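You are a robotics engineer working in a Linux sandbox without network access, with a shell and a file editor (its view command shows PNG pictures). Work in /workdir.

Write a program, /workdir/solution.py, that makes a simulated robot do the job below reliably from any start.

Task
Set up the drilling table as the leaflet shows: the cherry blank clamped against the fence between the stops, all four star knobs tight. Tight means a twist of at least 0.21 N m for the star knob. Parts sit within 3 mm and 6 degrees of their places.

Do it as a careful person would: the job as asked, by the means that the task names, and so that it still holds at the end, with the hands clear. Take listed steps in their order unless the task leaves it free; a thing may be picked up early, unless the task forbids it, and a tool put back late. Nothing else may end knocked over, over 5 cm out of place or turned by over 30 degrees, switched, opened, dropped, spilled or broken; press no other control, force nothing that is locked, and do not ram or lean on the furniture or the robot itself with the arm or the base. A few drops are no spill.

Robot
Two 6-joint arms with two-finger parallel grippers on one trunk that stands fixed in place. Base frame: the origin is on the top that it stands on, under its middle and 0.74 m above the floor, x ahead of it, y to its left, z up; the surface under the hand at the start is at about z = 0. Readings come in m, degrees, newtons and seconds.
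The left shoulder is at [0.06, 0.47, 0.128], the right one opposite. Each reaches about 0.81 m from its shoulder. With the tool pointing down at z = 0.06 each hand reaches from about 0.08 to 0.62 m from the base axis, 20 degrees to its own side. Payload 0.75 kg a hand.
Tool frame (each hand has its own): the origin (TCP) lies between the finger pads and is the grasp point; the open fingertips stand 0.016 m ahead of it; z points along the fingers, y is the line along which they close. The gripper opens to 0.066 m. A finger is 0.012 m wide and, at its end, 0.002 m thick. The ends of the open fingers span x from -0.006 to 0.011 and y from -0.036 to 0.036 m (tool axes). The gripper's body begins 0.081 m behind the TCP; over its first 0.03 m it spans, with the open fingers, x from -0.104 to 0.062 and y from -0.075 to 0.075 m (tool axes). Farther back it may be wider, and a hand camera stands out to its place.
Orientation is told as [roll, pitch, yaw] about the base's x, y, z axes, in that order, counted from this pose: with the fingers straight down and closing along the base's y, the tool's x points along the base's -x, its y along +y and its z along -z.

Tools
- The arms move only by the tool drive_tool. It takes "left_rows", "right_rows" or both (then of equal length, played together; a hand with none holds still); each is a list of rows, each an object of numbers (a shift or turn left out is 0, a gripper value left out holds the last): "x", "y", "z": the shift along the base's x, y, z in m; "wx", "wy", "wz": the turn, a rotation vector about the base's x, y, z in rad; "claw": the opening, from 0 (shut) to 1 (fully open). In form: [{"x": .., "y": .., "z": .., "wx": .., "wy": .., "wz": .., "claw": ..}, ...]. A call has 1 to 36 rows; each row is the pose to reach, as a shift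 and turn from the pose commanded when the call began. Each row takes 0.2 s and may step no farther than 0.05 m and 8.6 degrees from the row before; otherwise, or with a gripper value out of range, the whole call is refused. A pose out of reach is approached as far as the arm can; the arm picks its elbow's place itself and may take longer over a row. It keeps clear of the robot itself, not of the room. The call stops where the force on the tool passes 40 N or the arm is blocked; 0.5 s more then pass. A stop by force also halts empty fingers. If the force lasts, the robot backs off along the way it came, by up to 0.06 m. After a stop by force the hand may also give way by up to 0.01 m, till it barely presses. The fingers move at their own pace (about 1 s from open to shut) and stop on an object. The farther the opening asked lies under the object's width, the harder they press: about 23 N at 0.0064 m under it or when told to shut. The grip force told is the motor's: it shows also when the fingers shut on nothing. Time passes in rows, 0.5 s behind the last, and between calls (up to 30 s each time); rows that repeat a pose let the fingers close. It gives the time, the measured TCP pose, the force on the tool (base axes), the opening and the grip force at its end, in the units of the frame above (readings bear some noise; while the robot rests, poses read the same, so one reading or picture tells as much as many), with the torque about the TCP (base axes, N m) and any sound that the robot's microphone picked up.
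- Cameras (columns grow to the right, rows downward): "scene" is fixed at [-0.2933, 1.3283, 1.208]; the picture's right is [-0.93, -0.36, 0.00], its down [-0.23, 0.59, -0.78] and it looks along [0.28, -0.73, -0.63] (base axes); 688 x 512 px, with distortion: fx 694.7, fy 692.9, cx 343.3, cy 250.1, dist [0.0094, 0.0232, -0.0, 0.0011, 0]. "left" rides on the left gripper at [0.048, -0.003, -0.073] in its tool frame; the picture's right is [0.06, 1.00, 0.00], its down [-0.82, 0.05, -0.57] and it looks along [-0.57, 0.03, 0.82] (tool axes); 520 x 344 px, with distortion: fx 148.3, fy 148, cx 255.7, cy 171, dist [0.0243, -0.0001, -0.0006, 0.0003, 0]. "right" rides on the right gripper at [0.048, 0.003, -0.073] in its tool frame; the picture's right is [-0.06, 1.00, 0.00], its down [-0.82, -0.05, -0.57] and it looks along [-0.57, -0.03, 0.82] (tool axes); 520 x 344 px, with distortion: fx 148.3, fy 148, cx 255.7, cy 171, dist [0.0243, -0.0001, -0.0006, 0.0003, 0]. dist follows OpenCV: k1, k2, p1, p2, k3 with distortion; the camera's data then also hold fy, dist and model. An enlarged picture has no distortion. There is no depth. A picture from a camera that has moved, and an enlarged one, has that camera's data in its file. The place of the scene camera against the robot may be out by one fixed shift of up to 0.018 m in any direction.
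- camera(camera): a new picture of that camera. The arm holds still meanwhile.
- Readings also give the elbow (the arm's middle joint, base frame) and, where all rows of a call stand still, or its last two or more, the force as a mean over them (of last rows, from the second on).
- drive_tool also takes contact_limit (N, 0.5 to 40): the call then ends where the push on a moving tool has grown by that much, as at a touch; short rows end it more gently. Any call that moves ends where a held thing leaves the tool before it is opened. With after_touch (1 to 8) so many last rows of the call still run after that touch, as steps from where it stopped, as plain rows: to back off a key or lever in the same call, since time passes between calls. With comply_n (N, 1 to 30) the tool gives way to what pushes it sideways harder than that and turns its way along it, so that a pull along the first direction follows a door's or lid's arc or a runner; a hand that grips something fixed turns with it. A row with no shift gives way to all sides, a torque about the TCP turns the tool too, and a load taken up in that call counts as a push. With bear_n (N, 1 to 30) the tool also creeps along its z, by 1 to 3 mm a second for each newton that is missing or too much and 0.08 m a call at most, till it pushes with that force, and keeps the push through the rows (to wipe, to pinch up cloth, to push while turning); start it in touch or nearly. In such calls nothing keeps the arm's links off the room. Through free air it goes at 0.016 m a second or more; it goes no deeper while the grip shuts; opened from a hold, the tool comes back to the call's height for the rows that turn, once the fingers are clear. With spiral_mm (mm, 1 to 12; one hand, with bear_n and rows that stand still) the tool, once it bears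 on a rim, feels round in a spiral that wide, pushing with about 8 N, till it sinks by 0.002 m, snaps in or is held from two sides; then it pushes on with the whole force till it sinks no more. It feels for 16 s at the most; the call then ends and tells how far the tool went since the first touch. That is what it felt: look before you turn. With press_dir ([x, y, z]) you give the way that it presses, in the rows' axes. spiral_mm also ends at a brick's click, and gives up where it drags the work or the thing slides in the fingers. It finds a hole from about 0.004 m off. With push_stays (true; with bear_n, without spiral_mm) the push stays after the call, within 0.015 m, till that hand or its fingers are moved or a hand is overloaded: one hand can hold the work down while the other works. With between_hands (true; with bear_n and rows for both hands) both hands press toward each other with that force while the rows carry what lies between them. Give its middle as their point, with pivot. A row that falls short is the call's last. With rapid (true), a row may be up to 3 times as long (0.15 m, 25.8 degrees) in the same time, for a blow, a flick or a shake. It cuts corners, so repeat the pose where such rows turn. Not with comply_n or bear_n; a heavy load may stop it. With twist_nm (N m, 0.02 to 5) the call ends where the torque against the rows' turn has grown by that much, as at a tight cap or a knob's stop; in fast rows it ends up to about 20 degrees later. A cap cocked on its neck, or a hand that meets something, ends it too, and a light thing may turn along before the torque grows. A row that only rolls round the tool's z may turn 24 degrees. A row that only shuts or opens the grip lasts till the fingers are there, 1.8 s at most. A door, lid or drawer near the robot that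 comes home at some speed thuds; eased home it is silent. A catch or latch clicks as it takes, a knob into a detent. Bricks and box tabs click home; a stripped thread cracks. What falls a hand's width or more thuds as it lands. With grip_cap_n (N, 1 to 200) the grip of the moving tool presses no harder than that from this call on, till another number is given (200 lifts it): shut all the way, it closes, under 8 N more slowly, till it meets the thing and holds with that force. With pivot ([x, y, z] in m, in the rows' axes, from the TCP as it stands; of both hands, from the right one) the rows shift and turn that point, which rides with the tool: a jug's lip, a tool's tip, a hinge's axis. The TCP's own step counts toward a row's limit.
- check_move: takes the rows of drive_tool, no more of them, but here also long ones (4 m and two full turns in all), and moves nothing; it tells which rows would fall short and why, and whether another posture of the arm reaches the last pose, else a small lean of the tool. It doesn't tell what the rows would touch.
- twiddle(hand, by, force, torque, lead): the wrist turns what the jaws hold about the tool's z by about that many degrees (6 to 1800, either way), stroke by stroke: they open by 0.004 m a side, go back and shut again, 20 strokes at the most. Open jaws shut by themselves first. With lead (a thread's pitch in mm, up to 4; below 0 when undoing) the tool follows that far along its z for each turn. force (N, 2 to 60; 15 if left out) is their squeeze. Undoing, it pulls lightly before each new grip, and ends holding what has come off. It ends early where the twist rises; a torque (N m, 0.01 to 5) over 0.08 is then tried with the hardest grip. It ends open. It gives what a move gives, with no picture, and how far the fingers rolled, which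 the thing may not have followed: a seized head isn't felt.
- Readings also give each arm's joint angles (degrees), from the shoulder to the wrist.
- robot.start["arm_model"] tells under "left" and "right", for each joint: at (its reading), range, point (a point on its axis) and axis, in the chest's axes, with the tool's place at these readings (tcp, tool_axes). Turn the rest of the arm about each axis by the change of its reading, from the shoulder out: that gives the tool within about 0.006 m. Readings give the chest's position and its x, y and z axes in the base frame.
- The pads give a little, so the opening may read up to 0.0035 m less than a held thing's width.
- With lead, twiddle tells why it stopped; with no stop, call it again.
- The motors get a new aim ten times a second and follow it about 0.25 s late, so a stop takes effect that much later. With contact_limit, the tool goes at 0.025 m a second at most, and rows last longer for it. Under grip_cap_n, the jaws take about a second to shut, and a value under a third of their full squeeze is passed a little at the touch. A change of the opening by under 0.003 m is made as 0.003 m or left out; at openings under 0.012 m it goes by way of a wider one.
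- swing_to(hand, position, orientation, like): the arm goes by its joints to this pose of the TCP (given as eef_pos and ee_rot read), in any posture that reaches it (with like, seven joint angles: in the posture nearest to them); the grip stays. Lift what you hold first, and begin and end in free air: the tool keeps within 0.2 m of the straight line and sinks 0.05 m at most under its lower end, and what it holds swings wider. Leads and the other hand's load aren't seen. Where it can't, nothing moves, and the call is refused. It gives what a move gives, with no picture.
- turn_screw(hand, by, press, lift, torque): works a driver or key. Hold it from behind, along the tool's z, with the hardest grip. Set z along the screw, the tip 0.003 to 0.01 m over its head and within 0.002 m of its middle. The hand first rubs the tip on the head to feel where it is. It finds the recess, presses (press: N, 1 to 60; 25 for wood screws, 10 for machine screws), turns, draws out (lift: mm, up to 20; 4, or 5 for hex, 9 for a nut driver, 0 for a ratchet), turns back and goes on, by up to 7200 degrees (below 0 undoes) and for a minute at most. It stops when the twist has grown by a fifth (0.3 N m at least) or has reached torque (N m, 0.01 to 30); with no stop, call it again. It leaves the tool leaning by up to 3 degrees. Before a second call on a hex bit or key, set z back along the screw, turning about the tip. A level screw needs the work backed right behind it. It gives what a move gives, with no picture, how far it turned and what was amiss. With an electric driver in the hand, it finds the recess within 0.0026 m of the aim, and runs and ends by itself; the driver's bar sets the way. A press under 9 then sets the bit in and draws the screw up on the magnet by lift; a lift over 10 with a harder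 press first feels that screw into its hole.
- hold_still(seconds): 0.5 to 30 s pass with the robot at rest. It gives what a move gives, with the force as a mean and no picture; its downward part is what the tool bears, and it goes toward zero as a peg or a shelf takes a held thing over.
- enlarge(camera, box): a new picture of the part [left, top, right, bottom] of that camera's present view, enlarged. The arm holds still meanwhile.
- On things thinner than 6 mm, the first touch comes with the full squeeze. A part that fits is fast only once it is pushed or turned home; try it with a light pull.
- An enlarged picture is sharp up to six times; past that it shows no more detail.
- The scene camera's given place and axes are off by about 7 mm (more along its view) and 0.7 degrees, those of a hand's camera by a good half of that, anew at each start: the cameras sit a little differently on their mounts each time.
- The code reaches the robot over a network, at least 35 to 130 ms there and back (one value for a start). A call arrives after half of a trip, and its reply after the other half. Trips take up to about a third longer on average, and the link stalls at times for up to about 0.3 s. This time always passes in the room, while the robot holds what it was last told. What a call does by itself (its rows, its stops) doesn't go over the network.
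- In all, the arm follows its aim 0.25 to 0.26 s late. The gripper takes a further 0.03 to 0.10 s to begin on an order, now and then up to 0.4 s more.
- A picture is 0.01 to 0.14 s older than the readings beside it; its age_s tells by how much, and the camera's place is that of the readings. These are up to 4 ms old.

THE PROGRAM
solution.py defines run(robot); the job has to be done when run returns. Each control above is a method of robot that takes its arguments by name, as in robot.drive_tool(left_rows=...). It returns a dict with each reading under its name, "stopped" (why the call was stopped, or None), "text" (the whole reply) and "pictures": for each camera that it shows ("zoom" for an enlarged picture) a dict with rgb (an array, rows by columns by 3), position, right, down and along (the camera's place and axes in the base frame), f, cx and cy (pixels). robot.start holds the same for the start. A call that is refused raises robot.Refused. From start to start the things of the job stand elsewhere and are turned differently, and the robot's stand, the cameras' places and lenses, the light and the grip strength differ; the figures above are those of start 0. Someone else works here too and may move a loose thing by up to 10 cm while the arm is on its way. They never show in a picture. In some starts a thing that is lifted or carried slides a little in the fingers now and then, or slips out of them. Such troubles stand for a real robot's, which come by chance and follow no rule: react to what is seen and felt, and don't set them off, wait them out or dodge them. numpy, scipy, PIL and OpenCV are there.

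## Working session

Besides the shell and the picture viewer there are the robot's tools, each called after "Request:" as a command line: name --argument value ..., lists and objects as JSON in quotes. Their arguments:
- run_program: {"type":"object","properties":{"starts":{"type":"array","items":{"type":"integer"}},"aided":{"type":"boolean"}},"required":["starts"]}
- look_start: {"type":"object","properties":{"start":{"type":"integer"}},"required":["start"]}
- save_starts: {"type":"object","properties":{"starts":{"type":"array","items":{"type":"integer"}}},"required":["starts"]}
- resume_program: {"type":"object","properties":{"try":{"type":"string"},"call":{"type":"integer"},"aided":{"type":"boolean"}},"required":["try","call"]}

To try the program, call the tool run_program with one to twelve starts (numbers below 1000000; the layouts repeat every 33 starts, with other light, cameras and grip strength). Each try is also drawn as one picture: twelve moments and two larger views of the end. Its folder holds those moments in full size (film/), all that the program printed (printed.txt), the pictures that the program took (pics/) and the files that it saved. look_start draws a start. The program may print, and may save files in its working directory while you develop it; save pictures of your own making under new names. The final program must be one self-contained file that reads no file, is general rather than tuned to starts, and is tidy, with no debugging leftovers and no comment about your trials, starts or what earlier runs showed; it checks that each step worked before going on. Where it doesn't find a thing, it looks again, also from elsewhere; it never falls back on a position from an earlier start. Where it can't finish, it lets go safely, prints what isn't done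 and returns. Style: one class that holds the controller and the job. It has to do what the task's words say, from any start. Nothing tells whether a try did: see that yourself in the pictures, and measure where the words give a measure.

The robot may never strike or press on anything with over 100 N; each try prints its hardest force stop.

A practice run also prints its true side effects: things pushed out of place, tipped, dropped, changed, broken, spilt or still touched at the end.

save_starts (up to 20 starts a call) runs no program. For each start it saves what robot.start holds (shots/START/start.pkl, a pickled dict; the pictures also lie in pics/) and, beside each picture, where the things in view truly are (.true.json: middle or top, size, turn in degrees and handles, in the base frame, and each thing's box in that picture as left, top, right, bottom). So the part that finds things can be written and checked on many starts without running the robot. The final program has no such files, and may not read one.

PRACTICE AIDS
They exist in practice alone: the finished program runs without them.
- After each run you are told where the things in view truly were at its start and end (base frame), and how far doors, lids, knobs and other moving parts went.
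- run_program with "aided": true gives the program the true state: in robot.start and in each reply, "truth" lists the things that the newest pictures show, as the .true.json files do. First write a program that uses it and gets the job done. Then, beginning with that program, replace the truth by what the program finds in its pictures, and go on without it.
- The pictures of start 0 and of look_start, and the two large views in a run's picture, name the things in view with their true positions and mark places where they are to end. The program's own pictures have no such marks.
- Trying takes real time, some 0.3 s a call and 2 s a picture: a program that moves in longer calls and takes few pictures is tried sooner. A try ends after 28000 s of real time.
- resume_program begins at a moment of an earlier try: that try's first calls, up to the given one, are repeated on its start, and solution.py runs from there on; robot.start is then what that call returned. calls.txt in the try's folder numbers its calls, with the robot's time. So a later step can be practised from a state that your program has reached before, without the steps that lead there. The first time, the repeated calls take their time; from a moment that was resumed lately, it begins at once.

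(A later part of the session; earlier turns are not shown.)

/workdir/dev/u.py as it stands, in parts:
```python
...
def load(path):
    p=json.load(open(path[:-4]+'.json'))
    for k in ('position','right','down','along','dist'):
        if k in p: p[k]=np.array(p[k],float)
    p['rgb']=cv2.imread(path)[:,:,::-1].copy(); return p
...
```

```bash
cd /workdir; ls; ls src dev runs; cat src/00_head.py src/20_vision.py
```

```text
dev
pics
runs
shots
solution.py
src
start0
v
dev:
a1.py
a2.py
base.py
c1.pkl
c1.py
c2.py
c3.py
c4.py
e1.py
e2.py
e3.py
e4.py
geo.py
kin.py
lib.py
mont.py
u.py

runs:
003_start0
004_start0
005_start0
006_start0
007_start0
008_start0
008_start7
008_start9

src:
00_head.py
20_vision.py
"""Sets up the drilling table: insert, fence, knobs, stops, blank, risers, hold-down arms, knobs.

Every part is found, and every fit is aimed, by matching the edges of a small model of it to
the pictures of the hand cameras. Poses are 4 x 4 matrices, lengths are in metres.
"""
from types import SimpleNamespace as Record

import cv2
import numpy as np
from scipy.ndimage import gaussian_filter1d
from scipy.spatial import ConvexHull
from scipy.spatial.transform import Rotation

X, Y, Z = np.eye(3)
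DEG = np.pi / 180
MM = 1e-3


# ---------------------------------------------------------------- poses

def shift(x=0.0, y=0.0, z=0.0):
    pose = np.eye(4)
    pose[:3, 3] = x, y, z
    return pose


def turn(axis, angle, about=(0.0, 0.0, 0.0)):
    pose = np.eye(4)
    pose[:3, :3] = cv2.Rodrigues(np.asarray(axis, float) * angle)[0]
    pose[:3, 3] = about - pose[:3, :3] @ about
    return pose


def inverse(pose):
    back = np.eye(4)
    back[:3, :3] = pose[:3, :3].T
    back[:3, 3] = -pose[:3, :3].T @ pose[:3, 3]
    return back


def carry(pose, points):
    return np.asarray(points) @ pose[:3, :3].T + pose[:3, 3]


def from_vector(vector):
    """The pose of a shift and a rotation vector."""
    return shift(*vector[:3]) @ turn(vector[3:], 1.0)


def to_vector(pose):
    return np.r_[pose[:3, 3], Rotation.from_matrix(pose[:3, :3]).as_rotvec()]


def gap(start, goal):
    """Shift and rotation vector, in base axes, that lead from one pose to another."""
    return np.r_[goal[:3, 3] - start[:3, 3], Rotation.from_matrix(goal[:3, :3] @ start[:3, :3].T).as_rotvec()]


def moved(pose, step):
    """The pose after a shift and a turn about its own origin, both in base axes."""
    result = turn(step[3:], 1.0) @ pose
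    result[:3, 3] = pose[:3, 3] + step[:3]
    return result


def heading(pose):
    return np.arctan2(pose[1, 0] - pose[0, 1], pose[0, 0] + pose[1, 1])


def lean(pose):
    return np.arccos(np.clip(pose[2, 2], -1, 1))


def flat(x, y, yaw, z=0.0):
    return shift(x, y, z) @ turn(Z, yaw)


def unit(vectors):
    return vectors / np.maximum(np.linalg.norm(vectors, axis=-1, keepdims=True), 1e-12)


def norm(vector):
    return float(np.linalg.norm(vector))


# ---------------------------------------------------------------- matching models to pictures

CHANNELS = np.array([[1 / 3, 1 / 3, 1 / 3], [0.7, 0.0, -0.7], [0.4, -0.8, 0.4]], np.float32)


def make_view(picture, pose, balance=1.0):
    """A picture without distortion, as brightness and two colour channels, with its camera's pose."""
    rgb, f = np.ascontiguousarray(picture["rgb"]), picture["f"]
    centre = np.array([picture["cx"], picture["cy"]], float)
    if "dist" in picture:
        lens = np.array([[f, 0, centre[0]], [0, picture["fy"], centre[1]], [0, 0, 1]])
        ideal = np.array([[f, 0, centre[0]], [0, f, centre[1]], [0, 0, 1]])
        maps = cv2.initUndistortRectifyMap(lens, np.asarray(picture["dist"], float), None, ideal,
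                                           rgb.shape[1::-1], cv2.CV_32FC1)
        rgb = cv2.remap(rgb, *maps, cv2.INTER_CUBIC, borderMode=cv2.BORDER_REPLICATE)
    rgb = (rgb * balance).astype(np.float32)
    return Record(rgb=rgb, image=rgb @ CHANNELS.T, f=f, centre=centre, size=np.array(rgb.shape[1::-1]),
                  pose=pose, slopes={})


def project(view, points):
    """Pixels and depths of points."""
    local = carry(inverse(view.pose), points)
    depth = np.maximum(local[..., 2], 1e-4)
    return view.f * local[..., :2] / depth[..., None] + view.centre, local[..., 2]


def rays(view, pixels):
    local = np.concatenate([(pixels - view.centre) / view.f, np.ones_like(pixels[..., :1])], -1)
    return unit(local @ view.pose[:3, :3].T)


def inside(view, pixels, margin=0.0):
    return np.all((pixels >= margin) & (pixels <= view.size - 1 - margin), -1)


def sample(image, pixels):
    """Interpolated values at a rows x columns x 2 array of pixels."""
    return cv2.remap(image, pixels.astype(np.float32), None, cv2.INTER_LINEAR, borderMode=cv2.BORDER_REPLICATE)


def cast(bodies, origin, directions):
    """What rays meet first: distance, expected colour, doubt in its brightness, and which body."""
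    count = len(directions)
    distance, owner = np.full(count, np.inf), np.full(count, -1)
    colour, doubt = np.tile(np.array(BENCH[:3], float), (count, 1)), np.full(count, BENCH[3])
    normal = np.tile(Z, (count, 1))
    for number, (model, pose) in enumerate(bodies):
        start, ways = carry(inverse(pose), origin), directions @ pose[:3, :3]
        for piece in model.solids:
            offset = piece.middle - start
            near = np.flatnonzero(offset @ offset - (ways @ offset) ** 2 < piece.radius ** 2)
            if not len(near):
                continue
            rate = ways[near] @ piece.planes[:, :3].T
            reach = -(piece.planes[:, :3] @ start + piece.planes[:, 3]) / np.where(rate == 0, 1e-12, rate)
            entries = np.where(rate < 0, reach, -np.inf)
            entry = entries.max(1)
            hit = (entry < np.where(rate >= 0, reach, np.inf).min(1)) & (entry > 0) & (entry < distance[near])
            near = near[hit]
            distance[near], owner[near] = entry[hit], number
            colour[near], doubt[near] = piece.colour[:3], piece.colour[3]
            normal[near] = piece.planes[entries[hit].argmax(1), :3] @ pose[:3, :3].T
    upward = np.clip(normal[:, 2], 0, 1)
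    return Record(distance=distance, owner=owner, normal=normal, doubt=doubt + 0.3 * (1 - upward),
                  colour=colour * (0.45 + 0.55 * upward)[:, None])


def tint(colour):
    """Colour without brightness."""
    channels = (np.asarray(colour, float) + 6) @ CHANNELS.T
    return channels[..., 1:] / channels[..., :1]


def visible_edges(view, bodies, others=(), spacing=4.0):
    """The edge points of bodies that the view shows, with the contrast to expect across each."""
    eye = view.pose[:3, 3]
    points, tangents, steps = [], [], []
    for model, pose in bodies:
        own, along = model.points, model.tangents
        local = carry(inverse(pose), eye)
        for x, y, radius, low, high in model.rods:
            side = unit(np.cross(Z, local - (x, y, 0))) * radius
            line = np.array([[x, y, z] for z in np.arange(low + EDGE_STEP / 2, high, EDGE_STEP)])
            own = np.vstack([own, line + side, line - side])
            along = np.vstack([along, np.tile(Z, (2 * len(line), 1))])
        points.append(carry(pose, own))
        tangents.append(along @ pose[:3, :3].T)
        steps.append(np.arange(len(own)))
    points, tangents, steps = np.vstack(points), np.vstack(tangents), np.concatenate(steps)
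    pixels, depth = project(view, points)
    run = project(view, points + EDGE_STEP * tangents)[0] - pixels
    length = np.maximum(np.linalg.norm(run, axis=1), 1e-6)
    keep = (depth > 0.02) & inside(view, pixels, 4) & (steps * 0.618034 % 1 < length / spacing)
    points, pixels, run = points[keep], pixels[keep], unit(run[keep])
    normals = np.c_[-run[:, 1], run[:, 0]]
    everything = list(bodies) + list(others)
    reach = np.linalg.norm(points - eye, axis=1)
    seen = cast(everything, eye, unit(points - eye)).distance > reach - 0.8 * MM
    points, pixels, normals = points[seen], pixels[seen], normals[seen]
    ahead, behind = (cast(everything, eye, rays(view, pixels + side * normals)) for side in (1.5, -1.5))
    change = (ahead.colour - behind.colour) @ CHANNELS.T
    hue = tint(ahead.colour) - tint(behind.colour)
    ratio = np.abs(np.log(ahead.colour.mean(1) / behind.colour.mean(1)))
    sure = ratio > np.hypot(ahead.doubt, behind.doubt)
    coloured = np.linalg.norm(hue, axis=1) > 0.22
    contrast = np.where(coloured[:, None], np.c_[np.zeros(len(hue)), unit(hue)], X)
    contrast = unit(np.where(sure[:, None], unit(change) + 0.7 * coloured[:, None] * contrast, contrast))
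    real = (ratio > 0.02) | coloured | (np.sum(ahead.normal * behind.normal, 1) < 0.95)
    real &= np.maximum(ahead.doubt, behind.doubt) < MASK[3]
    return Record(points=points[real], pixels=pixels[real], normals=normals[real], contrast=contrast[real],
                  signed=(sure | coloured)[real])


def pixel_rates(view, points, normals, frame):
    """How fast edge points cross their edges in the picture as the frame shifts and turns."""
    local = carry(inverse(view.pose), points)
    across = np.c_[normals, -np.sum(normals * local[:, :2], 1) / local[:, 2]] * (view.f / local[:, 2:])
    across = across @ view.pose[:3, :3].T @ frame[:3, :3]
    return np.c_[across, np.cross(carry(inverse(frame), points), across)]


def edge_peaks(view, edges, reach):
    """Places and strengths (0 to 1) of the contrast steps on a line across each edge point."""
    offsets = np.arange(-reach - 2, reach + 3.0)
    lines = edges.pixels[:, None] + offsets[:, None] * edges.normals[:, None]
    along = (edges.normals[:, ::-1] * (1, -1))[:, None]
    profile = sum(sample(view.image, lines + side * along) for side in (-2, -1, 0, 1, 2)) / 5
    slope = np.einsum("nkc,nc->nk", gaussian_filter1d(profile, 0.9, axis=1, order=1), edges.contrast)
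    slope = np.where(edges.signed[:, None], slope, np.abs(slope))
    before, here, after = slope[:, :-2], slope[:, 1:-1], slope[:, 2:]
    peak = (here > before) & (here >= after) & (here > 1.0)
    places = offsets[1:-1] + np.where(peak, 0.5 * (before - after) / np.minimum(before - 2 * here + after, -1e-6), 0)
    return places, np.where(peak, here ** 2 / (here ** 2 + 3.0 ** 2), 0.0)


def refine(view, bodies, frame, spread, others=(), reaches=(8, 4, 3)):
    """Moves rigidly joined bodies onto their edges in the view.

    spread holds the doubt in their place, along and about the axes of frame. The result holds the
    move, the share of their edges that was found, and the doubt that remains.
    """
    total = np.zeros(6)
    prior = np.diag(1 / np.square(spread))
    result = Record(move=np.eye(4), share=0.0, count=0, doubt=np.linalg.inv(prior))
    for reach in reaches:
        edges = visible_edges(view, [(model, result.move @ pose) for model, pose in bodies], others)
        if len(edges.points) < 12:
            result.share = 0.0
            break
        rates = pixel_rates(view, edges.points, edges.normals, result.move @ frame)
        places, strengths = edge_peaks(view, edges, reach)
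        rows, step = np.arange(len(places)), np.zeros(6)
        noise = 0.5 ** 2 * max(len(rows) / 25, 1)
        for width in np.geomspace(reach / 1.5, 0.8, 8):
            votes = strengths * np.exp(-0.5 * ((places - (rates @ step)[:, None]) / width) ** 2)
            best = votes.argmax(1)
            weights = votes[rows, best] / noise
            information = rates.T @ (weights[:, None] * rates) + prior
            step = np.linalg.solve(information, rates.T @ (weights * places[rows, best]) - prior @ total)
        total = to_vector(from_vector(total) @ from_vector(step))
        result = Record(move=frame @ from_vector(total) @ inverse(frame), share=float(votes[rows, best].mean()),
                        count=len(rows), doubt=np.linalg.inv(information), edges=edges, rates=rates,
                        votes=votes[rows, best], misses=places[rows, best] - rates @ step)
    return result


def edge_scores(view, edges, pixels, blur):
    """How well the edges, drawn at each of many sets of pixels, lie on contrast in the view."""
    if blur not in view.slopes:
        smooth = cv2.GaussianBlur(view.image, (0, 0), blur)
        view.slopes[blur] = [cv2.Sobel(smooth, cv2.CV_32F, *way, scale=blur / 8) for way in ((1, 0), (0, 1))]
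    across, down = (np.einsum("hnc,nc->hn", sample(slope, pixels), edges.contrast) for slope in view.slopes[blur])
    slope = across * edges.normals[:, 0] + down * edges.normals[:, 1]
    stray = np.abs(across * edges.normals[:, 1] - down * edges.normals[:, 0])
    slope = np.maximum(np.where(edges.signed, slope, np.abs(slope)) - stray, 0)
    return np.mean(inside(view, pixels) * slope ** 2 / (slope ** 2 + 4.0 ** 2), 1)


def search(view, bodies, frame, steps, others=(), blur=2.0, keep=3):
    """The best few of many trial moves (shifts and turns of frame), as (score, move) pairs."""
    edges = visible_edges(view, bodies, others)
    if len(edges.points) < 12:
        return []
    chosen = slice(None, None, len(edges.points) // 160 + 1)
    edges = Record(**{name: value[chosen] for name, value in vars(edges).items()})
    local = carry(inverse(frame), edges.points)
    points = local @ Rotation.from_rotvec(steps[:, 3:]).as_matrix().transpose(0, 2, 1) + steps[:, None, :3]
    pixels = project(view, carry(frame, points))[0]
    scores = edge_scores(view, edges, pixels, blur)
    found = []
    while len(found) < keep and scores.max() > 0:
        best = scores.argmax()
        found.append((float(scores[best]), frame @ from_vector(steps[best]) @ inverse(frame)))
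        scores[np.linalg.norm(pixels - pixels[best], axis=2).mean(1) < 2.5 * blur] = 0
    return found


def grid(*ranges):
    """All combinations of six (half range, step) pairs; a half range of 0 leaves that axis out."""
    axes = [np.arange(-round(half / step), round(half / step) + 1) * step if half else [0.0] for half, step in ranges]
    return np.stack(np.meshgrid(*axes, indexing="ij"), -1).reshape(-1, len(ranges))
```

```bash
cd /workdir; cat dev/geo.py dev/lib.py dev/u.py dev/kin.py dev/base.py dev/mont.py
```

```text
# parametric models, for calibration only
EDGE_STEP=1.0*MM
BENCH=(112,112,112,0.45)
MASK=(20,20,20,9.0)
BLACK=(28,28,28,0.4); HOLE=(14,10,8,0.3)
BEIGE=(200,192,165,0.1); BLUE=(35,90,175,0.7); STEEL=(140,140,140,0.8); MAPLE=(235,195,140,0.1); CHERRY=(195,125,75,0.15)
RED=(190,55,42,0.15); WALNUT=(128,80,58,0.15); MDF=(145,108,68,0.15); KNOB=(70,70,72,0.6); BRASS=(95,75,30,0.7)

def solid(corners, colour):
    corners=np.asarray(corners,float)
    planes=np.unique(ConvexHull(corners).equations.round(9),axis=0)
    middle=(corners.min(0)+corners.max(0))/2
    return Record(planes=planes,middle=middle,radius=np.linalg.norm(corners-middle,axis=1).max(),colour=colour,corners=corners)
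def box(x,y,z,colour): return solid([(a,b,c) for a in x for b in y for c in z],colour)
def circle(x,y,z,r,n=24):
    a=np.arange(n)*2*np.pi/n
    return np.c_[x+r*np.cos(a),y+r*np.sin(a),np.full(n,z)]
def rod(x,y,r,z,colour): return solid(np.vstack([circle(x,y,h,r,12) for h in z]),colour)
def loop(c):
    c=np.asarray(c,float); return list(zip(c,np.roll(c,-1,0)))
def extruded(profile,axis,ends):
    a,b=(np.insert(np.asarray(profile,float),axis,e,1) for e in ends)
    return loop(a)+loop(b)+list(zip(a,b))
def mirrored(half): return list(half)+[(-a,b) for a,b in half[::-1]]
COUNTS=None
def make_model(solids,lines,rods=(),counts=None):
    P=[];T=[];C=[]
    for i,(a,b) in enumerate(lines):
        a=np.asarray(a,float);b=np.asarray(b,float)
        n=counts[i] if counts else max(1,round(norm(b-a)/EDGE_STEP)); C.append(n)
        P.append(a+((np.arange(n)+.5)/n)[:,None]*(b-a)); T.append(np.tile(unit(b-a),(n,1)))
    return Record(solids=solids,points=np.vstack(P),tangents=np.vstack(T),rods=list(rods),counts=C)
def rect(x,y,z): return [(x[0],y[0],z),(x[1],y[0],z),(x[1],y[1],z),(x[0],y[1],z)]
def pm(a): return (-a,a)

G=dict(
 table=dict(T=25.6,ty=70,tw=10.4,sw=5.2,sd=6.5,xr=70,xf=-45,r=4,rt=2.8,px=20,ph=28.6,rw=14,rl=46,pd=18,hx=110,hy=170,top=88),
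 fence=dict(h=45,hy=70,hr=4.7,py=135,pr=4,nw=15,nh=8,hx=20,L=165),
 stop=dict(gap=21,hb=46,hr=5,hx=38,hy=15,h=58),
 riser=dict(tw=4,th=4,gz=25,gw=12,hr=4.7,hx=20,hy=19,h=30,hole=0),
 arm=dict(x0=-17,xs=50,x1=77,hy=11,h=16,hs=15,hn=5,hr=4.7),
 knob=dict(ro=19,ri=14.5,r1=17.8,r2=15.8,z0=9,h=21,rc=12,hr=4.5),
 insert=dict(hx=28,h=18), blank=dict(hx=27.5,hy=119.5,h=19),
 finger=dict(ax=1.6,az=21,ay=1.2,bx=-7.2,bz=20.1,cx=-27.4,cy=4.8,dx=14.2,dy=4.45,ex=14.2,ey=20.5,w=33))
def build(name,g=None,counts=None):
    g=Record(**{k:v*MM for k,v in (g or G[name]).items()}); rods=[]
    if name=='table':
        T=g.T; hx=pm(g.hx); px=(g.px-g.ph,g.px+g.ph); rx=(g.px-g.rw,g.px+g.rw); inner=g.ty-g.tw
        S=[box(hx,pm(g.hy),(0,T-g.pd),(160,153,130,0.1)),box((-g.hx,px[0]),pm(inner),(0,T),BEIGE),box((px[1],g.hx),pm(inner),(0,T),BEIGE)]
        L=loop(rect(hx,pm(g.hy),T))
        q=[(g.ph,-g.ph),(g.ph,g.ph),(g.rw,g.ph),(g.rw,g.rl),(-g.rw,g.rl),(-g.rw,g.ph),(-g.ph,g.ph),(-g.ph,-g.ph),(-g.rw,-g.ph),(-g.rw,-g.rl),(g.rw,-g.rl),(g.rw,-g.ph)]
        L+=loop([(g.px+a,b,T) for a,b in q])
        if 'floor' in G: L+=loop([(g.px+a,b,T-g.pd) for a,b in q])+loop(rect(hx,pm(g.hy),0))
        for s in (-1,1):
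            y=s*g.ty
            S+=[box(hx,(s*(g.ty+g.tw),s*g.hy),(0,T),BEIGE),box(px,(s*g.rl,s*inner),(0,T),BEIGE),box((px[0],rx[0]),(s*g.ph,s*g.rl),(0,T),BEIGE),box((rx[1],px[1]),(s*g.ph,s*g.rl),(0,T),BEIGE),
                box(hx,(y-g.tw,y+g.tw),(T-g.sd-0.2*MM,T-g.sd),BLUE),box(hx,(y-g.tw,y+g.tw),(0,T-g.sd-.2*MM),BEIGE)]
            for e in (-1,1):
                S.append(box(hx,(y+e*g.sw,y+e*g.tw),(T-g.sd,T),BLUE))
                L.append(((-g.hx,y+e*g.tw,T),(g.hx,y+e*g.tw,T)))
                if 'floor' in G: L+=[((-g.hx,y+e*g.sw,T),(g.hx,y+e*g.sw,T)),((-g.hx,y+e*g.sw,T-g.sd),(g.hx,y+e*g.sw,T-g.sd))]
            for x in (g.xr,g.xf):
                S.append(solid(np.vstack([circle(x,y,T-g.sd,g.r,12),circle(x,y,g.top-2*MM,g.r,12),circle(x,y,g.top,g.rt,12)]),STEEL))
                rods.append((x,y,g.r,T,0.086)); L+=loop(circle(x,y,g.top,g.rt,16))
    elif name=='fence':
        hx=pm(g.hx); S=[box(hx,pm(g.L),(g.nh,g.h),MAPLE)]
        L=extruded(mirrored([(g.nw,g.nh),(g.nw,0),(g.L,0),(g.L,g.h)]),0,hx)
        for s in (-1,1):
            S+=[box(hx,(s*g.nw,s*g.L),(0,g.nh),MAPLE),rod(0,s*g.hy,g.hr,(g.h-MM,g.h+.02*MM),HOLE),rod(0,s*g.py,g.pr,(g.h,.057),STEEL)]
            L+=loop(circle(0,s*g.hy,g.h,g.hr)); rods.append((0,s*g.py,g.pr,0.046,0.055))
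    elif name=='stop':
        hy=pm(g.hy); S=[box(pm(g.hx),hy,(g.hb,g.h),RED),rod(0,0,g.hr,(g.h-MM,g.h+.02*MM),HOLE)]+[box((s*g.gap,s*g.hx),hy,(0,g.hb),RED) for s in (-1,1)]
        L=extruded(mirrored([(g.gap,g.hb),(g.gap,0),(g.hx,0),(g.hx,g.h)]),1,hy)+loop(circle(0,0,g.h,g.hr))
    elif name=='riser':
        hx=pm(g.hx); S=[box(hx,pm(g.hy),(g.th,g.gz),WALNUT),box(hx,pm(g.tw),(0,g.th),WALNUT),rod(g.hole,0,g.hr,(g.gz-MM,g.gz+.02*MM),HOLE)]+[box(hx,(s*g.gw,s*g.hy),(g.gz,g.h),WALNUT) for s in (-1,1)]
        L=extruded(mirrored([(g.tw,0),(g.tw,g.th),(g.hy,g.th),(g.hy,g.h),(g.gw,g.h),(g.gw,g.gz)]),0,hx)+loop(circle(g.hole,0,g.gz,g.hr))
    elif name=='arm':
        prof=[(g.x0,0),(g.x1,0),(g.x1,g.hn),(g.xs,g.hs),(g.xs,g.h),(g.x0,g.h)]
        S=[box((g.x0,g.xs),pm(g.hy),(0,g.h),BLUE),solid([(a,y,b) for a,b in [(g.xs,0)]+prof[1:4] for y in pm(g.hy)],BLUE),rod(0,0,g.hr,(g.h-MM,g.h+.02*MM),HOLE)]
        L=extruded(prof,1,pm(g.hy))+loop(circle(0,0,g.h,g.hr))
    elif name=='knob':
        a=np.arange(36)*10*DEG; r=np.tile([g.ro,g.r1,g.r2,g.ri,g.r2,g.r1],6); star=np.c_[r*np.cos(a),r*np.sin(a)]
        S=[solid([(*p,z) for p in [(0,0)]+list(np.roll(star,3-6*k,0)[:7]) for z in (g.z0,g.h)],KNOB) for k in range(6)]+[rod(0,0,g.rc,(0,g.z0),BRASS),rod(0,0,g.hr,(g.h-MM,g.h+.02*MM),HOLE)]
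        L=loop(np.c_[star,np.full(36,g.h)])+loop(np.c_[star,np.full(36,g.z0)])+loop(circle(0,0,g.h,g.hr))
        if 'floor' in G: L+=loop(circle(0,0,0,g.rc))
    elif name in('insert','blank'):
        hy=g.hx if name=='insert' else g.hy
        S=[box(pm(g.hx),pm(hy),(0,g.h),MDF if name=='insert' else CHERRY)]; L=extruded([p[:2] for p in rect(pm(g.hx),pm(hy),0)],2,(0,g.h))
    elif name=='finger':
        S=[];L=[]
        for s in (-1,1):
            A,A2,B,B2,C,C2,D,E_=[np.array([x,s*(g.w+y),z]) for x,y,z in ((g.ax,0,g.az),(g.ax,g.ay,g.az),(g.bx,0,g.bz),(g.bx,g.ay,g.bz),(g.cx,g.cy,-.052),(g.cx,g.ey,-.052),(g.dx,g.dy,-.036),(g.ex,g.ey,-.036))]
            S.append(solid([A,A2,B,B2,C,C2,D,E_],BLACK)); L+=[(A,B),(B,B+.7*(C-B)),(A2,A2+.7*(E_-A2)),(A,A2)]
    return make_model(S,L,rods,counts)
import sys; sys.path.insert(0,'/workdir/dev')
from u import *
from base import rpy
for f in ('src/00_head.py','dev/geo.py','src/20_vision.py'): exec(open('/workdir/'+f).read())
def campose(p):
    T=np.eye(4); u,_,v=np.linalg.svd(np.c_[p['right'],p['down'],p['along']]); T[:3,:3]=u@v; T[:3,3]=p['position']; return T
def toolpose(r,h):
    T=np.eye(4); T[:3,:3]=rpy(*r[h+'_ee_rot']); T[:3,3]=r[h+'_eef_pos']; return T
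def draw(view,edges=None,votes=None,scale=2,im=None,gamma=0.7):
    if im is None: im=cv2.resize((255*np.clip(view.rgb[:,:,::-1]/255,0,1)**gamma).astype(np.uint8),None,fx=scale,fy=scale,interpolation=cv2.INTER_CUBIC)
    if edges is not None:
        for i,p in enumerate(edges.pixels):
            c=(0,255,0) if votes is None or votes[i]>0.3 else (0,0,255)
            cv2.circle(im,tuple(int(round(x*16)) for x in (p+.5)*scale-.5),16,c,-1,cv2.LINE_AA,4)
    return im
def finger_mask(w,m=0.003):
    S=[]
    for s in (-1,1):
        for pts in ([(2+3,-2,23),(2+3,4,23),(-9,-2,23),(-9,4,23),(-31,2,-52),(-31,24,-52),(18,2,-36),(18,24,-36)],[(x,y,z) for x,z in ((17,-34),(25,-42),(25,-58),(-31,-52),(0,-80),(-31,-80)) for y in (2,30)]):
            S.append(solid([(x*MM,s*(w/2+y*MM),z*MM) for x,y,z in pts],MASK))
    return Record(solids=S)
from scipy.spatial import cKDTree
def allpts(model,eye):
    own=model.points
    for x,y,radius,low,high in model.rods:
        side=unit(np.cross(Z,eye-(x,y,0)))*radius
        line=np.array([[x,y,z] for z in np.arange(low+EDGE_STEP/2,high,EDGE_STEP)])
        if low<0.03: line=np.array([[x,y,z] for z in np.arange(0.0245,high,EDGE_STEP)])
        own=np.vstack([own,line+side,line-side])
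    return own
def bundle(name,obs,keys,iters=4,reach=(5,3),spread=[.01]*3+[3*DEG]*3,verbose=True):
    """obs: list of Record(view,T,others); refines G[name][keys] and the T's"""
    for it in range(iters):
        M=build(name); Ms=[]
        for k in keys:
            g=dict(G[name]); g[k]+=0.05; Ms.append(build(name,g,M.counts))
        H=np.eye(len(keys))/3**2; b=np.zeros(len(keys)); sh=[]
        for o in obs:
            f=refine(o.view,[(M,o.T)],o.T,spread,o.others,reach); o.T=f.move@o.T; o.fit=f; sh.append(f.share)
            if f.share<0.35: continue
            e=visible_edges(o.view,[(M,o.T)],o.others,2.0); pl,st=edge_peaks(o.view,e,5)
            wd=2.0 if it<iters//2 else 1.0
            vt=st*np.exp(-.5*(pl/wd)**2); i=vt.argmax(1); rows=np.arange(len(i)); w=vt[rows,i]/0.5**2/8; r=pl[rows,i]
            eye=carry(inverse(o.T),o.view.pose[:3,3]); P0=allpts(M,eye); idx=cKDTree(P0).query(carry(inverse(o.T),e.points))[1]
            A=pixel_rates(o.view,e.points,e.normals,o.T)
            Bm=np.stack([np.sum(A[:,:3]*(allpts(m,eye)[idx]-P0[idx]),1)/0.05 for m in Ms],1)
            AA=A.T@(w[:,None]*A)+np.diag(1/np.square(spread)); AB=A.T@(w[:,None]*Bm)
            H+=Bm.T@(w[:,None]*Bm)-AB.T@np.linalg.solve(AA,AB); b+=Bm.T@(w*r)-AB.T@np.linalg.solve(AA,A.T@(w*r))
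        d=np.linalg.solve(H,b); sd=np.sqrt(np.diag(np.linalg.inv(H)))
        for k,x in zip(keys,d): G[name][k]+=x*(1.3 if it<iters-1 else 1)
    if verbose: print(name,len(obs),'share %.2f'%np.mean(sh),' '.join(f'{k}={G[name][k]:.2f}±{s:.2f}' for k,s in zip(keys,sd)))
import json,numpy as np,cv2,glob,pickle
np.set_printoptions(precision=4,suppress=True,linewidth=200)
def load(path):
    p=json.load(open(path[:-4]+'.json'))
    for k in ('position','right','down','along','dist'):
        if k in p: p[k]=np.array(p[k],float)
    p['rgb']=cv2.imread(path)[:,:,::-1].copy(); return p
def back(p,u,v,z):
    d=p['along']+p['right']*(u-p['cx'])/p['f']+p['down']*(v-p['cy'])/p.get('fy',p['f'])
    return p['position']+d*(z-p['position'][2])/d[2]
import re
def runpics(d):
    """(call index, name, kwargs, last readings, pic) for each picture call of a run"""
    log=pickle.load(open(d+'/log.pkl','rb'))
    files=sorted([f for f in glob.glob(d+'/pics/*.png') if not f.split('/')[-1].startswith('000')],key=lambda f:int(f.split('/')[-1].split('_')[0]))
    out=[];last=log[0][2];i=0
    for n,(name,k,r) in enumerate(log):
        if 'left_eef_pos' in r: last=r
        if name in('camera','enlarge'):
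            p=load(files[i]); i+=1
            p.update(list(r['pictures'].values())[0])
            out.append((n,name,k,last,p))
    return log,out
import numpy as np
from scipy.spatial.transform import Rotation as Rot
IDX=[0,1,3,4,5,6]
def rotm(a,t):
    K=np.array([[0,-a[2],a[1]],[a[2],0,-a[0]],[-a[1],a[0],0]]); return np.eye(3)+np.sin(t)*K+(1-np.cos(t))*K@K
class Kin:
    def __init__(s,start,h):
        m=start['arm_model'][h]; c=np.array(start['chest position'])
        s.q0=np.radians(np.array(m['at'])[IDX]); s.pt=np.array(m['point'])[IDX]+c; s.ax=np.array(m['axis'])[IDX]; s.ax/=np.linalg.norm(s.ax,axis=1)[:,None]
        s.tcp=np.array(m['tcp'])+c; u,_,v=np.linalg.svd(np.array(m['tool_axes']).T); s.R=u@v
    def fk(s,q,jac=False):
        R=np.eye(3); t=np.zeros(3); A=[];P=[]
        for i in range(6):
            A.append(R@s.ax[i]); P.append(R@s.pt[i]+t)
            Ri=rotm(s.ax[i],q[i]-s.q0[i]); t=t+R@(s.pt[i]-Ri@s.pt[i]); R=R@Ri
        p=R@s.tcp+t
        if jac:
            A=np.array(A);P=np.array(P); return p,R@s.R,np.r_[np.cross(A,p-P).T,A.T]
        return p,R@s.R
    def ik(s,p,R,q):
        q=np.array(q,float)
        for _ in range(30):
            p1,R1,J=s.fk(q,True); e=np.r_[p-p1,Rot.from_matrix(R@R1.T).as_rotvec()]
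            if np.abs(e).max()<1e-7: break
            q+=np.clip(np.linalg.solve(J.T@J+1e-6*np.eye(6),J.T@e),-.3,.3)
        return q
import numpy as np, pickle, time
from scipy.spatial.transform import Rotation as Rot
R0=np.diag([-1.,1,-1])
def rpy(r,p,y): return Rot.from_euler('xyz',[r,p,y],degrees=True).as_matrix()@R0
class B:
    def __init__(s,robot):
        s.robot=robot; s.r=robot.start; s.log=[]; s.n=0
        s.log.append(('start',{},s.strip(robot.start)))
    def strip(s,r):
        r=dict(r); r['pictures']={k:{a:b for a,b in v.items() if a!='rgb'} for k,v in r.get('pictures',{}).items()}; return r
    def call(s,name,**k):
        r=getattr(s.robot,name)(**k); s.n+=1
        if 'left_eef_pos' in r: s.r=r
        s.log.append((name,k,s.strip(r)))
        return r
    def save(s): pickle.dump(s.log,open('log.pkl','wb'))
    def pose(s,h): return np.array(s.r[h+'_eef_pos']), rpy(*s.r[h+'_ee_rot'])
    def move(s,h,p,R=None,claw=None,step=0.03,astep=7,hold=1,**k):
        p0,Rc=s.pose(h)
        d=np.array(p)-p0; w=np.zeros(3) if R is None else Rot.from_matrix(R@Rc.T).as_rotvec()
        n=int(max(1,np.ceil(np.linalg.norm(d)/step),np.ceil(np.degrees(np.linalg.norm(w))/astep)))
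        rows=[]
        for i in list(range(1,n+1))+[n]*hold:
            a=i/n; row=dict(zip(('x','y','z','wx','wy','wz'),map(float,np.r_[d*a,w*a])))
            if claw is not None: row['claw']=claw
            rows.append(row)
        return s.call('drive_tool',**{h+'_rows':rows},**k)
    def show(s,h,tag=''):
        r=s.r; print(s.n,tag,r['time_s'],r[h+'_eef_pos'],r[h+'_ee_rot'],'F',r[h+'_force'],'M',r[h+'_moment'],'w',r[h+'_grip_width'],r[h+'_finger_force'],r['stopped'] or '',[ (k,v) for k,v in r.items() if not any(t in k for t in ('eef_pos','ee_rot','_force','_moment','grip_width','joint','elbow','chest','pictures','text','time_s','stopped','truth','arm_model'))])
    def campose(s,h,target,dist,elev,azim):
        # tool pose so that the camera looks at target from dist at elevation elev (deg), heading azim, target 18 deg above the picture's middle
        pitch=-(90-elev-35+18)
        R=rpy(0,pitch,azim)
        v=np.array([np.cos(np.radians(elev))*np.cos(np.radians(azim)),np.cos(np.radians(elev))*np.sin(np.radians(azim)),-np.sin(np.radians(elev))])
        c=np.array(target)-dist*v
        return c-R@np.array([0.048,0,-0.073]),R
    def zoom_at(s,cam,P,half):
        pic=s.call('camera',camera=cam)['pictures'][cam]
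        q=np.array(P)-pic['position']; z=q@pic['along']
        u=pic['cx']+pic['f']*(q@pic['right'])/z; v=pic['cy']+pic['f']*(q@pic['down'])/z
        hw=half*pic['f']/z; H,W=pic['rgb'].shape[:2]; hh=hw*H/W
        return s.call('enlarge',camera=cam,box=[int(max(0,u-hw)),int(max(0,v-hh)),int(min(W,u+hw)),int(min(H,v+hh))])
import sys, cv2, numpy as np
def mont(files,out,cols,scale=1.0,crop=None,labels=True):
    ims=[]
    for f in files:
        im=cv2.imread(f) if isinstance(f,str) else f
        if crop: im=im[crop[1]:crop[3],crop[0]:crop[2]]
        im=cv2.resize(im,None,fx=scale,fy=scale,interpolation=cv2.INTER_CUBIC if scale>1 else cv2.INTER_AREA)
        if labels and isinstance(f,str): cv2.putText(im,f[-30:],(3,12),0,0.4,(0,255,255),1)
        ims.append(im)
    h=max(i.shape[0] for i in ims); w=max(i.shape[1] for i in ims)
    rows=(len(ims)+cols-1)//cols
    M=np.zeros((rows*h,cols*w,3),np.uint8)
    for k,i in enumerate(ims): M[k//cols*h:k//cols*h+i.shape[0],k%cols*w:k%cols*w+i.shape[1]]=i
    cv2.imwrite(out,M)
if __name__=='__main__':
    mont(sys.argv[4:],sys.argv[1],int(sys.argv[2]),float(sys.argv[3]))
```

View /workdir/start0/pics/000_scene.png

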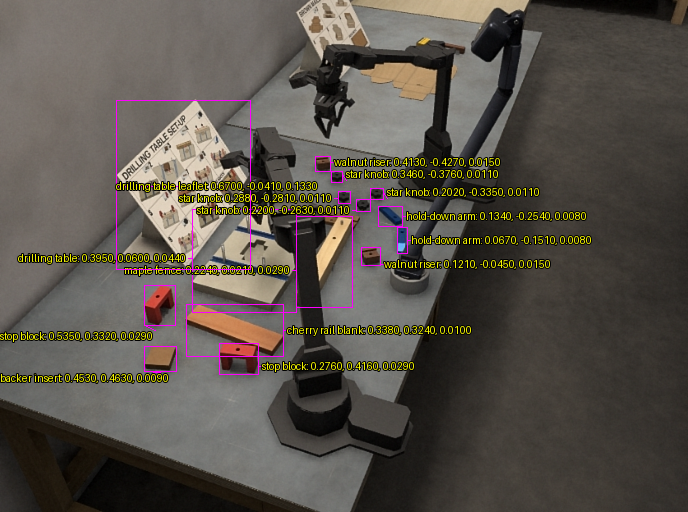

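```bash
cd /workdir; ls runs/005_start0 runs/005_start0/pics; cat dev/e2.py; cat dev/e4.py; cat dev/c4.py; python3 -c "
import json
for t in json.load(open('shots/0/pics/000_scene.true.json')) if isinstance(json.load(open('shots/0/pics/000_scene.true.json')),list) else json.load(open('shots/0/pics/000_scene.true.json')).items(): print(t)
" | cut -c1-260
```

```text
runs/005_start0:
calls.txt
film
film.png
log.pkl
pics
printed.txt
solution.py

runs/005_start0/pics:
000_left.json
000_left.png
000_right.json
000_right.png
000_scene.json
000_scene.png
005_right.json
005_right.png
006_zoom.json
006_zoom.png
010_right.json
010_right.png
011_zoom.json
011_zoom.png
017_right.json
017_right.png
018_zoom.json
018_zoom.png
023_right.json
023_right.png
024_zoom.json
024_zoom.png
029_right.json
029_right.png
030_zoom.json
030_zoom.png
035_right.json
035_right.png
036_zoom.json
036_zoom.png
041_right.json
041_right.png
042_zoom.json
042_zoom.png
048_left.json
048_left.png
049_zoom.json
049_zoom.png
054_left.json
054_left.png
055_zoom.json
055_zoom.png
060_left.json
060_left.png
061_zoom.json
061_zoom.png
066_left.json
066_left.png
067_zoom.json
067_zoom.png
071_left.json
071_left.png
072_zoom.json
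072_zoom.png
def run(robot):
    b=B(robot)
    b.move('left',[0.25,0.3,0.25],rpy(0,0,0))
    h='right'
    b.move(h,[0.40,-0.03,0.15],rpy(0,0,0)); b.show(h)
    def st(n=1,**k):
        b.call('drive_tool',right_rows=[k]*n); b.show(h,str(k))
    st(); st(); st(5)
    b.call('hold_still',seconds=3); b.show(h,'hold')
    for ax in 'xyz':
        for s in (1,1,1,1,1,1,1,1,-1,-1,-1,-1,-1,-1,-1,-1,-1,-1,-1,-1,1,1,1,1):
            st(**{ax:0.002*s})
    for ax in ('wx','wy','wz'):
        for s in (1,1,1,1,-1,-1,-1,-1,-1,-1,1,1):
            st(**{ax:0.01*s})
    b.save()
def run(robot):
    b=B(robot)
    rng=np.random.default_rng(1)
    T=[t for t in robot.start['truth'] if t['name']=='drilling table'][0]['centre'] if isinstance(robot.start['truth'],list) else None
    print(type(robot.start['truth']))
    T=np.array([T[0],T[1],0])
    for h,o,sg in (('left','right',1),('right','left',-1)):
        b.move(o,[0.25,-0.33*sg,0.25],rpy(0,0,0))
        H,W=robot.start['pictures'][h]['rgb'].shape[:2]
        b.call('enlarge',camera=h,box=[int(W*.3),int(H*.3),int(W*.7),int(H*.7)])
        sh=np.array([0.06,0.47*sg])
        n=0
        while n<22:
            p=T+[rng.uniform(-0.17,0.08),rng.uniform(-0.05,0.22)*sg,rng.uniform(0.13,0.2)]
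            rad=p[:2]-sh; az=np.degrees(np.arctan2(rad[1],rad[0]))
            yaw=rng.choice([0,0,az,az,90,-90,180 if False else az*0.5])+rng.uniform(-15,15)
            tilt=rng.choice([0,0,15,30])
            R=Rot.from_rotvec(np.radians(tilt)*np.array([np.sin(np.radians(az)),-np.cos(np.radians(az)),0])).as_matrix()@rpy(0,0,yaw)
            w=p-0.2*R[:,2]-np.r_[sh,0.128]
            if np.linalg.norm(w)>0.585: continue
            v=T-p+[0,0,-0.07]; look=R@np.array([-0.35,0,0.93])
            if v@look/np.linalg.norm(v)<0.75: continue
            n+=1
            b.move(h,p+[0,0,0.0],R,step=0.04); b.show(h)
            b.call('camera',camera=h)
        p=T+[-0.08,0.1*sg,0.14]
        b.move(h,p,rpy(0,0,0))
        for d in ([0.02,0,0],[-0.02,0,0],[0,0.02,0],[0,-0.02,0],[0,0,0.02],[0,0,-0.02]):
            b.call('drive_tool',**{h+'_rows':[dict(zip('xyz',d))]*2+[{},{}]}); b.show(h,str(d))
            b.call('camera',camera=h)
        for wz in (0.14,-0.14):
            b.call('drive_tool',**{h+'_rows':[dict(wz=wz)]*2+[{},{}]}); b.show(h,str(wz))
            b.call('camera',camera=h)
        for c in (0.7,0.45,0.0,1.0):
            b.call('drive_tool',**{h+'_rows':[dict(claw=c)]*4}); b.show(h,'claw')
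            b.call('enlarge',camera=h,box=[int(W*.3),int(H*.3),int(W*.7),int(H*.7)])
            b.call('camera',camera=h)
    b.save()
from lib import *
from kin import Kin,IDX
from scipy.optimize import least_squares
D=pickle.load(open('c1.pkl','rb'))
TP={0:(.395,.06),7:(.345,-.04),9:(.395,-.04)}
def grav(K,q):
    p,R,J=K.fk(q,True)
    # torque per unit weight at hand (0.1 behind tcp), wrist, elbow
    c=p-0.1*R[:,2]; Jc=J[:3]+np.cross(J[3:].T,c-p).T
    w=p-0.2*R[:,2]; Jw=J[:3]+np.cross(J[3:].T,w-p).T
    t=-Jc[2]*1.0; t[:3]+=-Jw[2,:3]*0.5
    return t
for s in (0,7,9):
  st=pickle.load(open(f'../runs/008_start{s}/log.pkl','rb'))[0][2]
  for h in ('left','right'):
    K=Kin(st,h); O=[d for d in D if d['s']==s and d['h']==h and d['share']>0.6 and d['r'][h+'_grip_width']>0.06]
    for d in O:
        F=toolpose(d['r'],h); d['q']=K.ik(F[:3,3],F[:3,:3],np.radians(np.array(d['r'][h+'_joint angles'])[IDX])); d['F']=F
        d['true']=shift(*TP[s],0)@inverse(d['T'])@F; d['g']=grav(K,d['q']); d['W']=np.linalg.cholesky(np.linalg.inv(d['doubt']+np.diag([3e-4**2]*3+[(0.1*DEG)**2]*3))).T
    def err(x,d):
        p,R=K.fk(d['q']+x[:6]*DEG+x[6:12]*DEG*d['g']/0.5); T=np.eye(4);T[:3,:3]=R;T[:3,3]=p
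        T=from_vector(np.r_[x[18:21]*MM,x[21:24]*DEG])@T@from_vector(np.r_[x[12:15]*MM,x[15:18]*DEG])
        return gap(T,d['true'])
    for nm,sig in (('off+cam',[4]*6+[1e-3]*6+[4]*3+[.5]*3+[1e-3]*6),('+flex',[4]*6+[1e-3,2,2,5,5,1e-3]+[4]*3+[.5]*3+[1e-3]*6),('+base',[4]*6+[1e-3,2,2,5,5,1e-3]+[4]*3+[.5]*3+[5]*3+[1]*3)):
        r=least_squares(lambda x:np.r_[np.concatenate([d['W']@err(x,d) for d in O]),x/sig],np.zeros(24),x_scale=sig,loss='soft_l1')
        E=np.array([err(r.x,d) for d in O])/([MM]*3+[DEG]*3)
        print(s,h,nm,len(O),'rms',np.sqrt((E**2).mean(0)).round(2),'off',r.x[:6].round(1),'flex',r.x[6:12].round(1),'cam',r.x[12:18].round(1),'base',r.x[18:].round(1))
    if s in (7,9) and h=='left':
        for d,e in list(zip(O,E))[:24]:
            J=K.fk(d['q'],True)[2]; print(d['n'],e.round(2),'dq',(np.linalg.solve(J,e*([MM]*3+[DEG]*3))/DEG).round(2),'q',(d['q']/DEG).round(0),'g',d['g'][1:5].round(3))
('time_s', 0.0)
('things', [{'name': 'drilling table', 'centre': [0.395, 0.06, 0.044], 'size': [0.34, 0.22, 0.088], 'yaw': -90.0, 'tilt': 0, 'foot_top_z': [0.0, 0.088], 'box': [192, 209, 296, 312]}, {'name': 'backer insert', 'centre': [0.453, 0.463, 0.009], 'size': [0.056, 0.
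```

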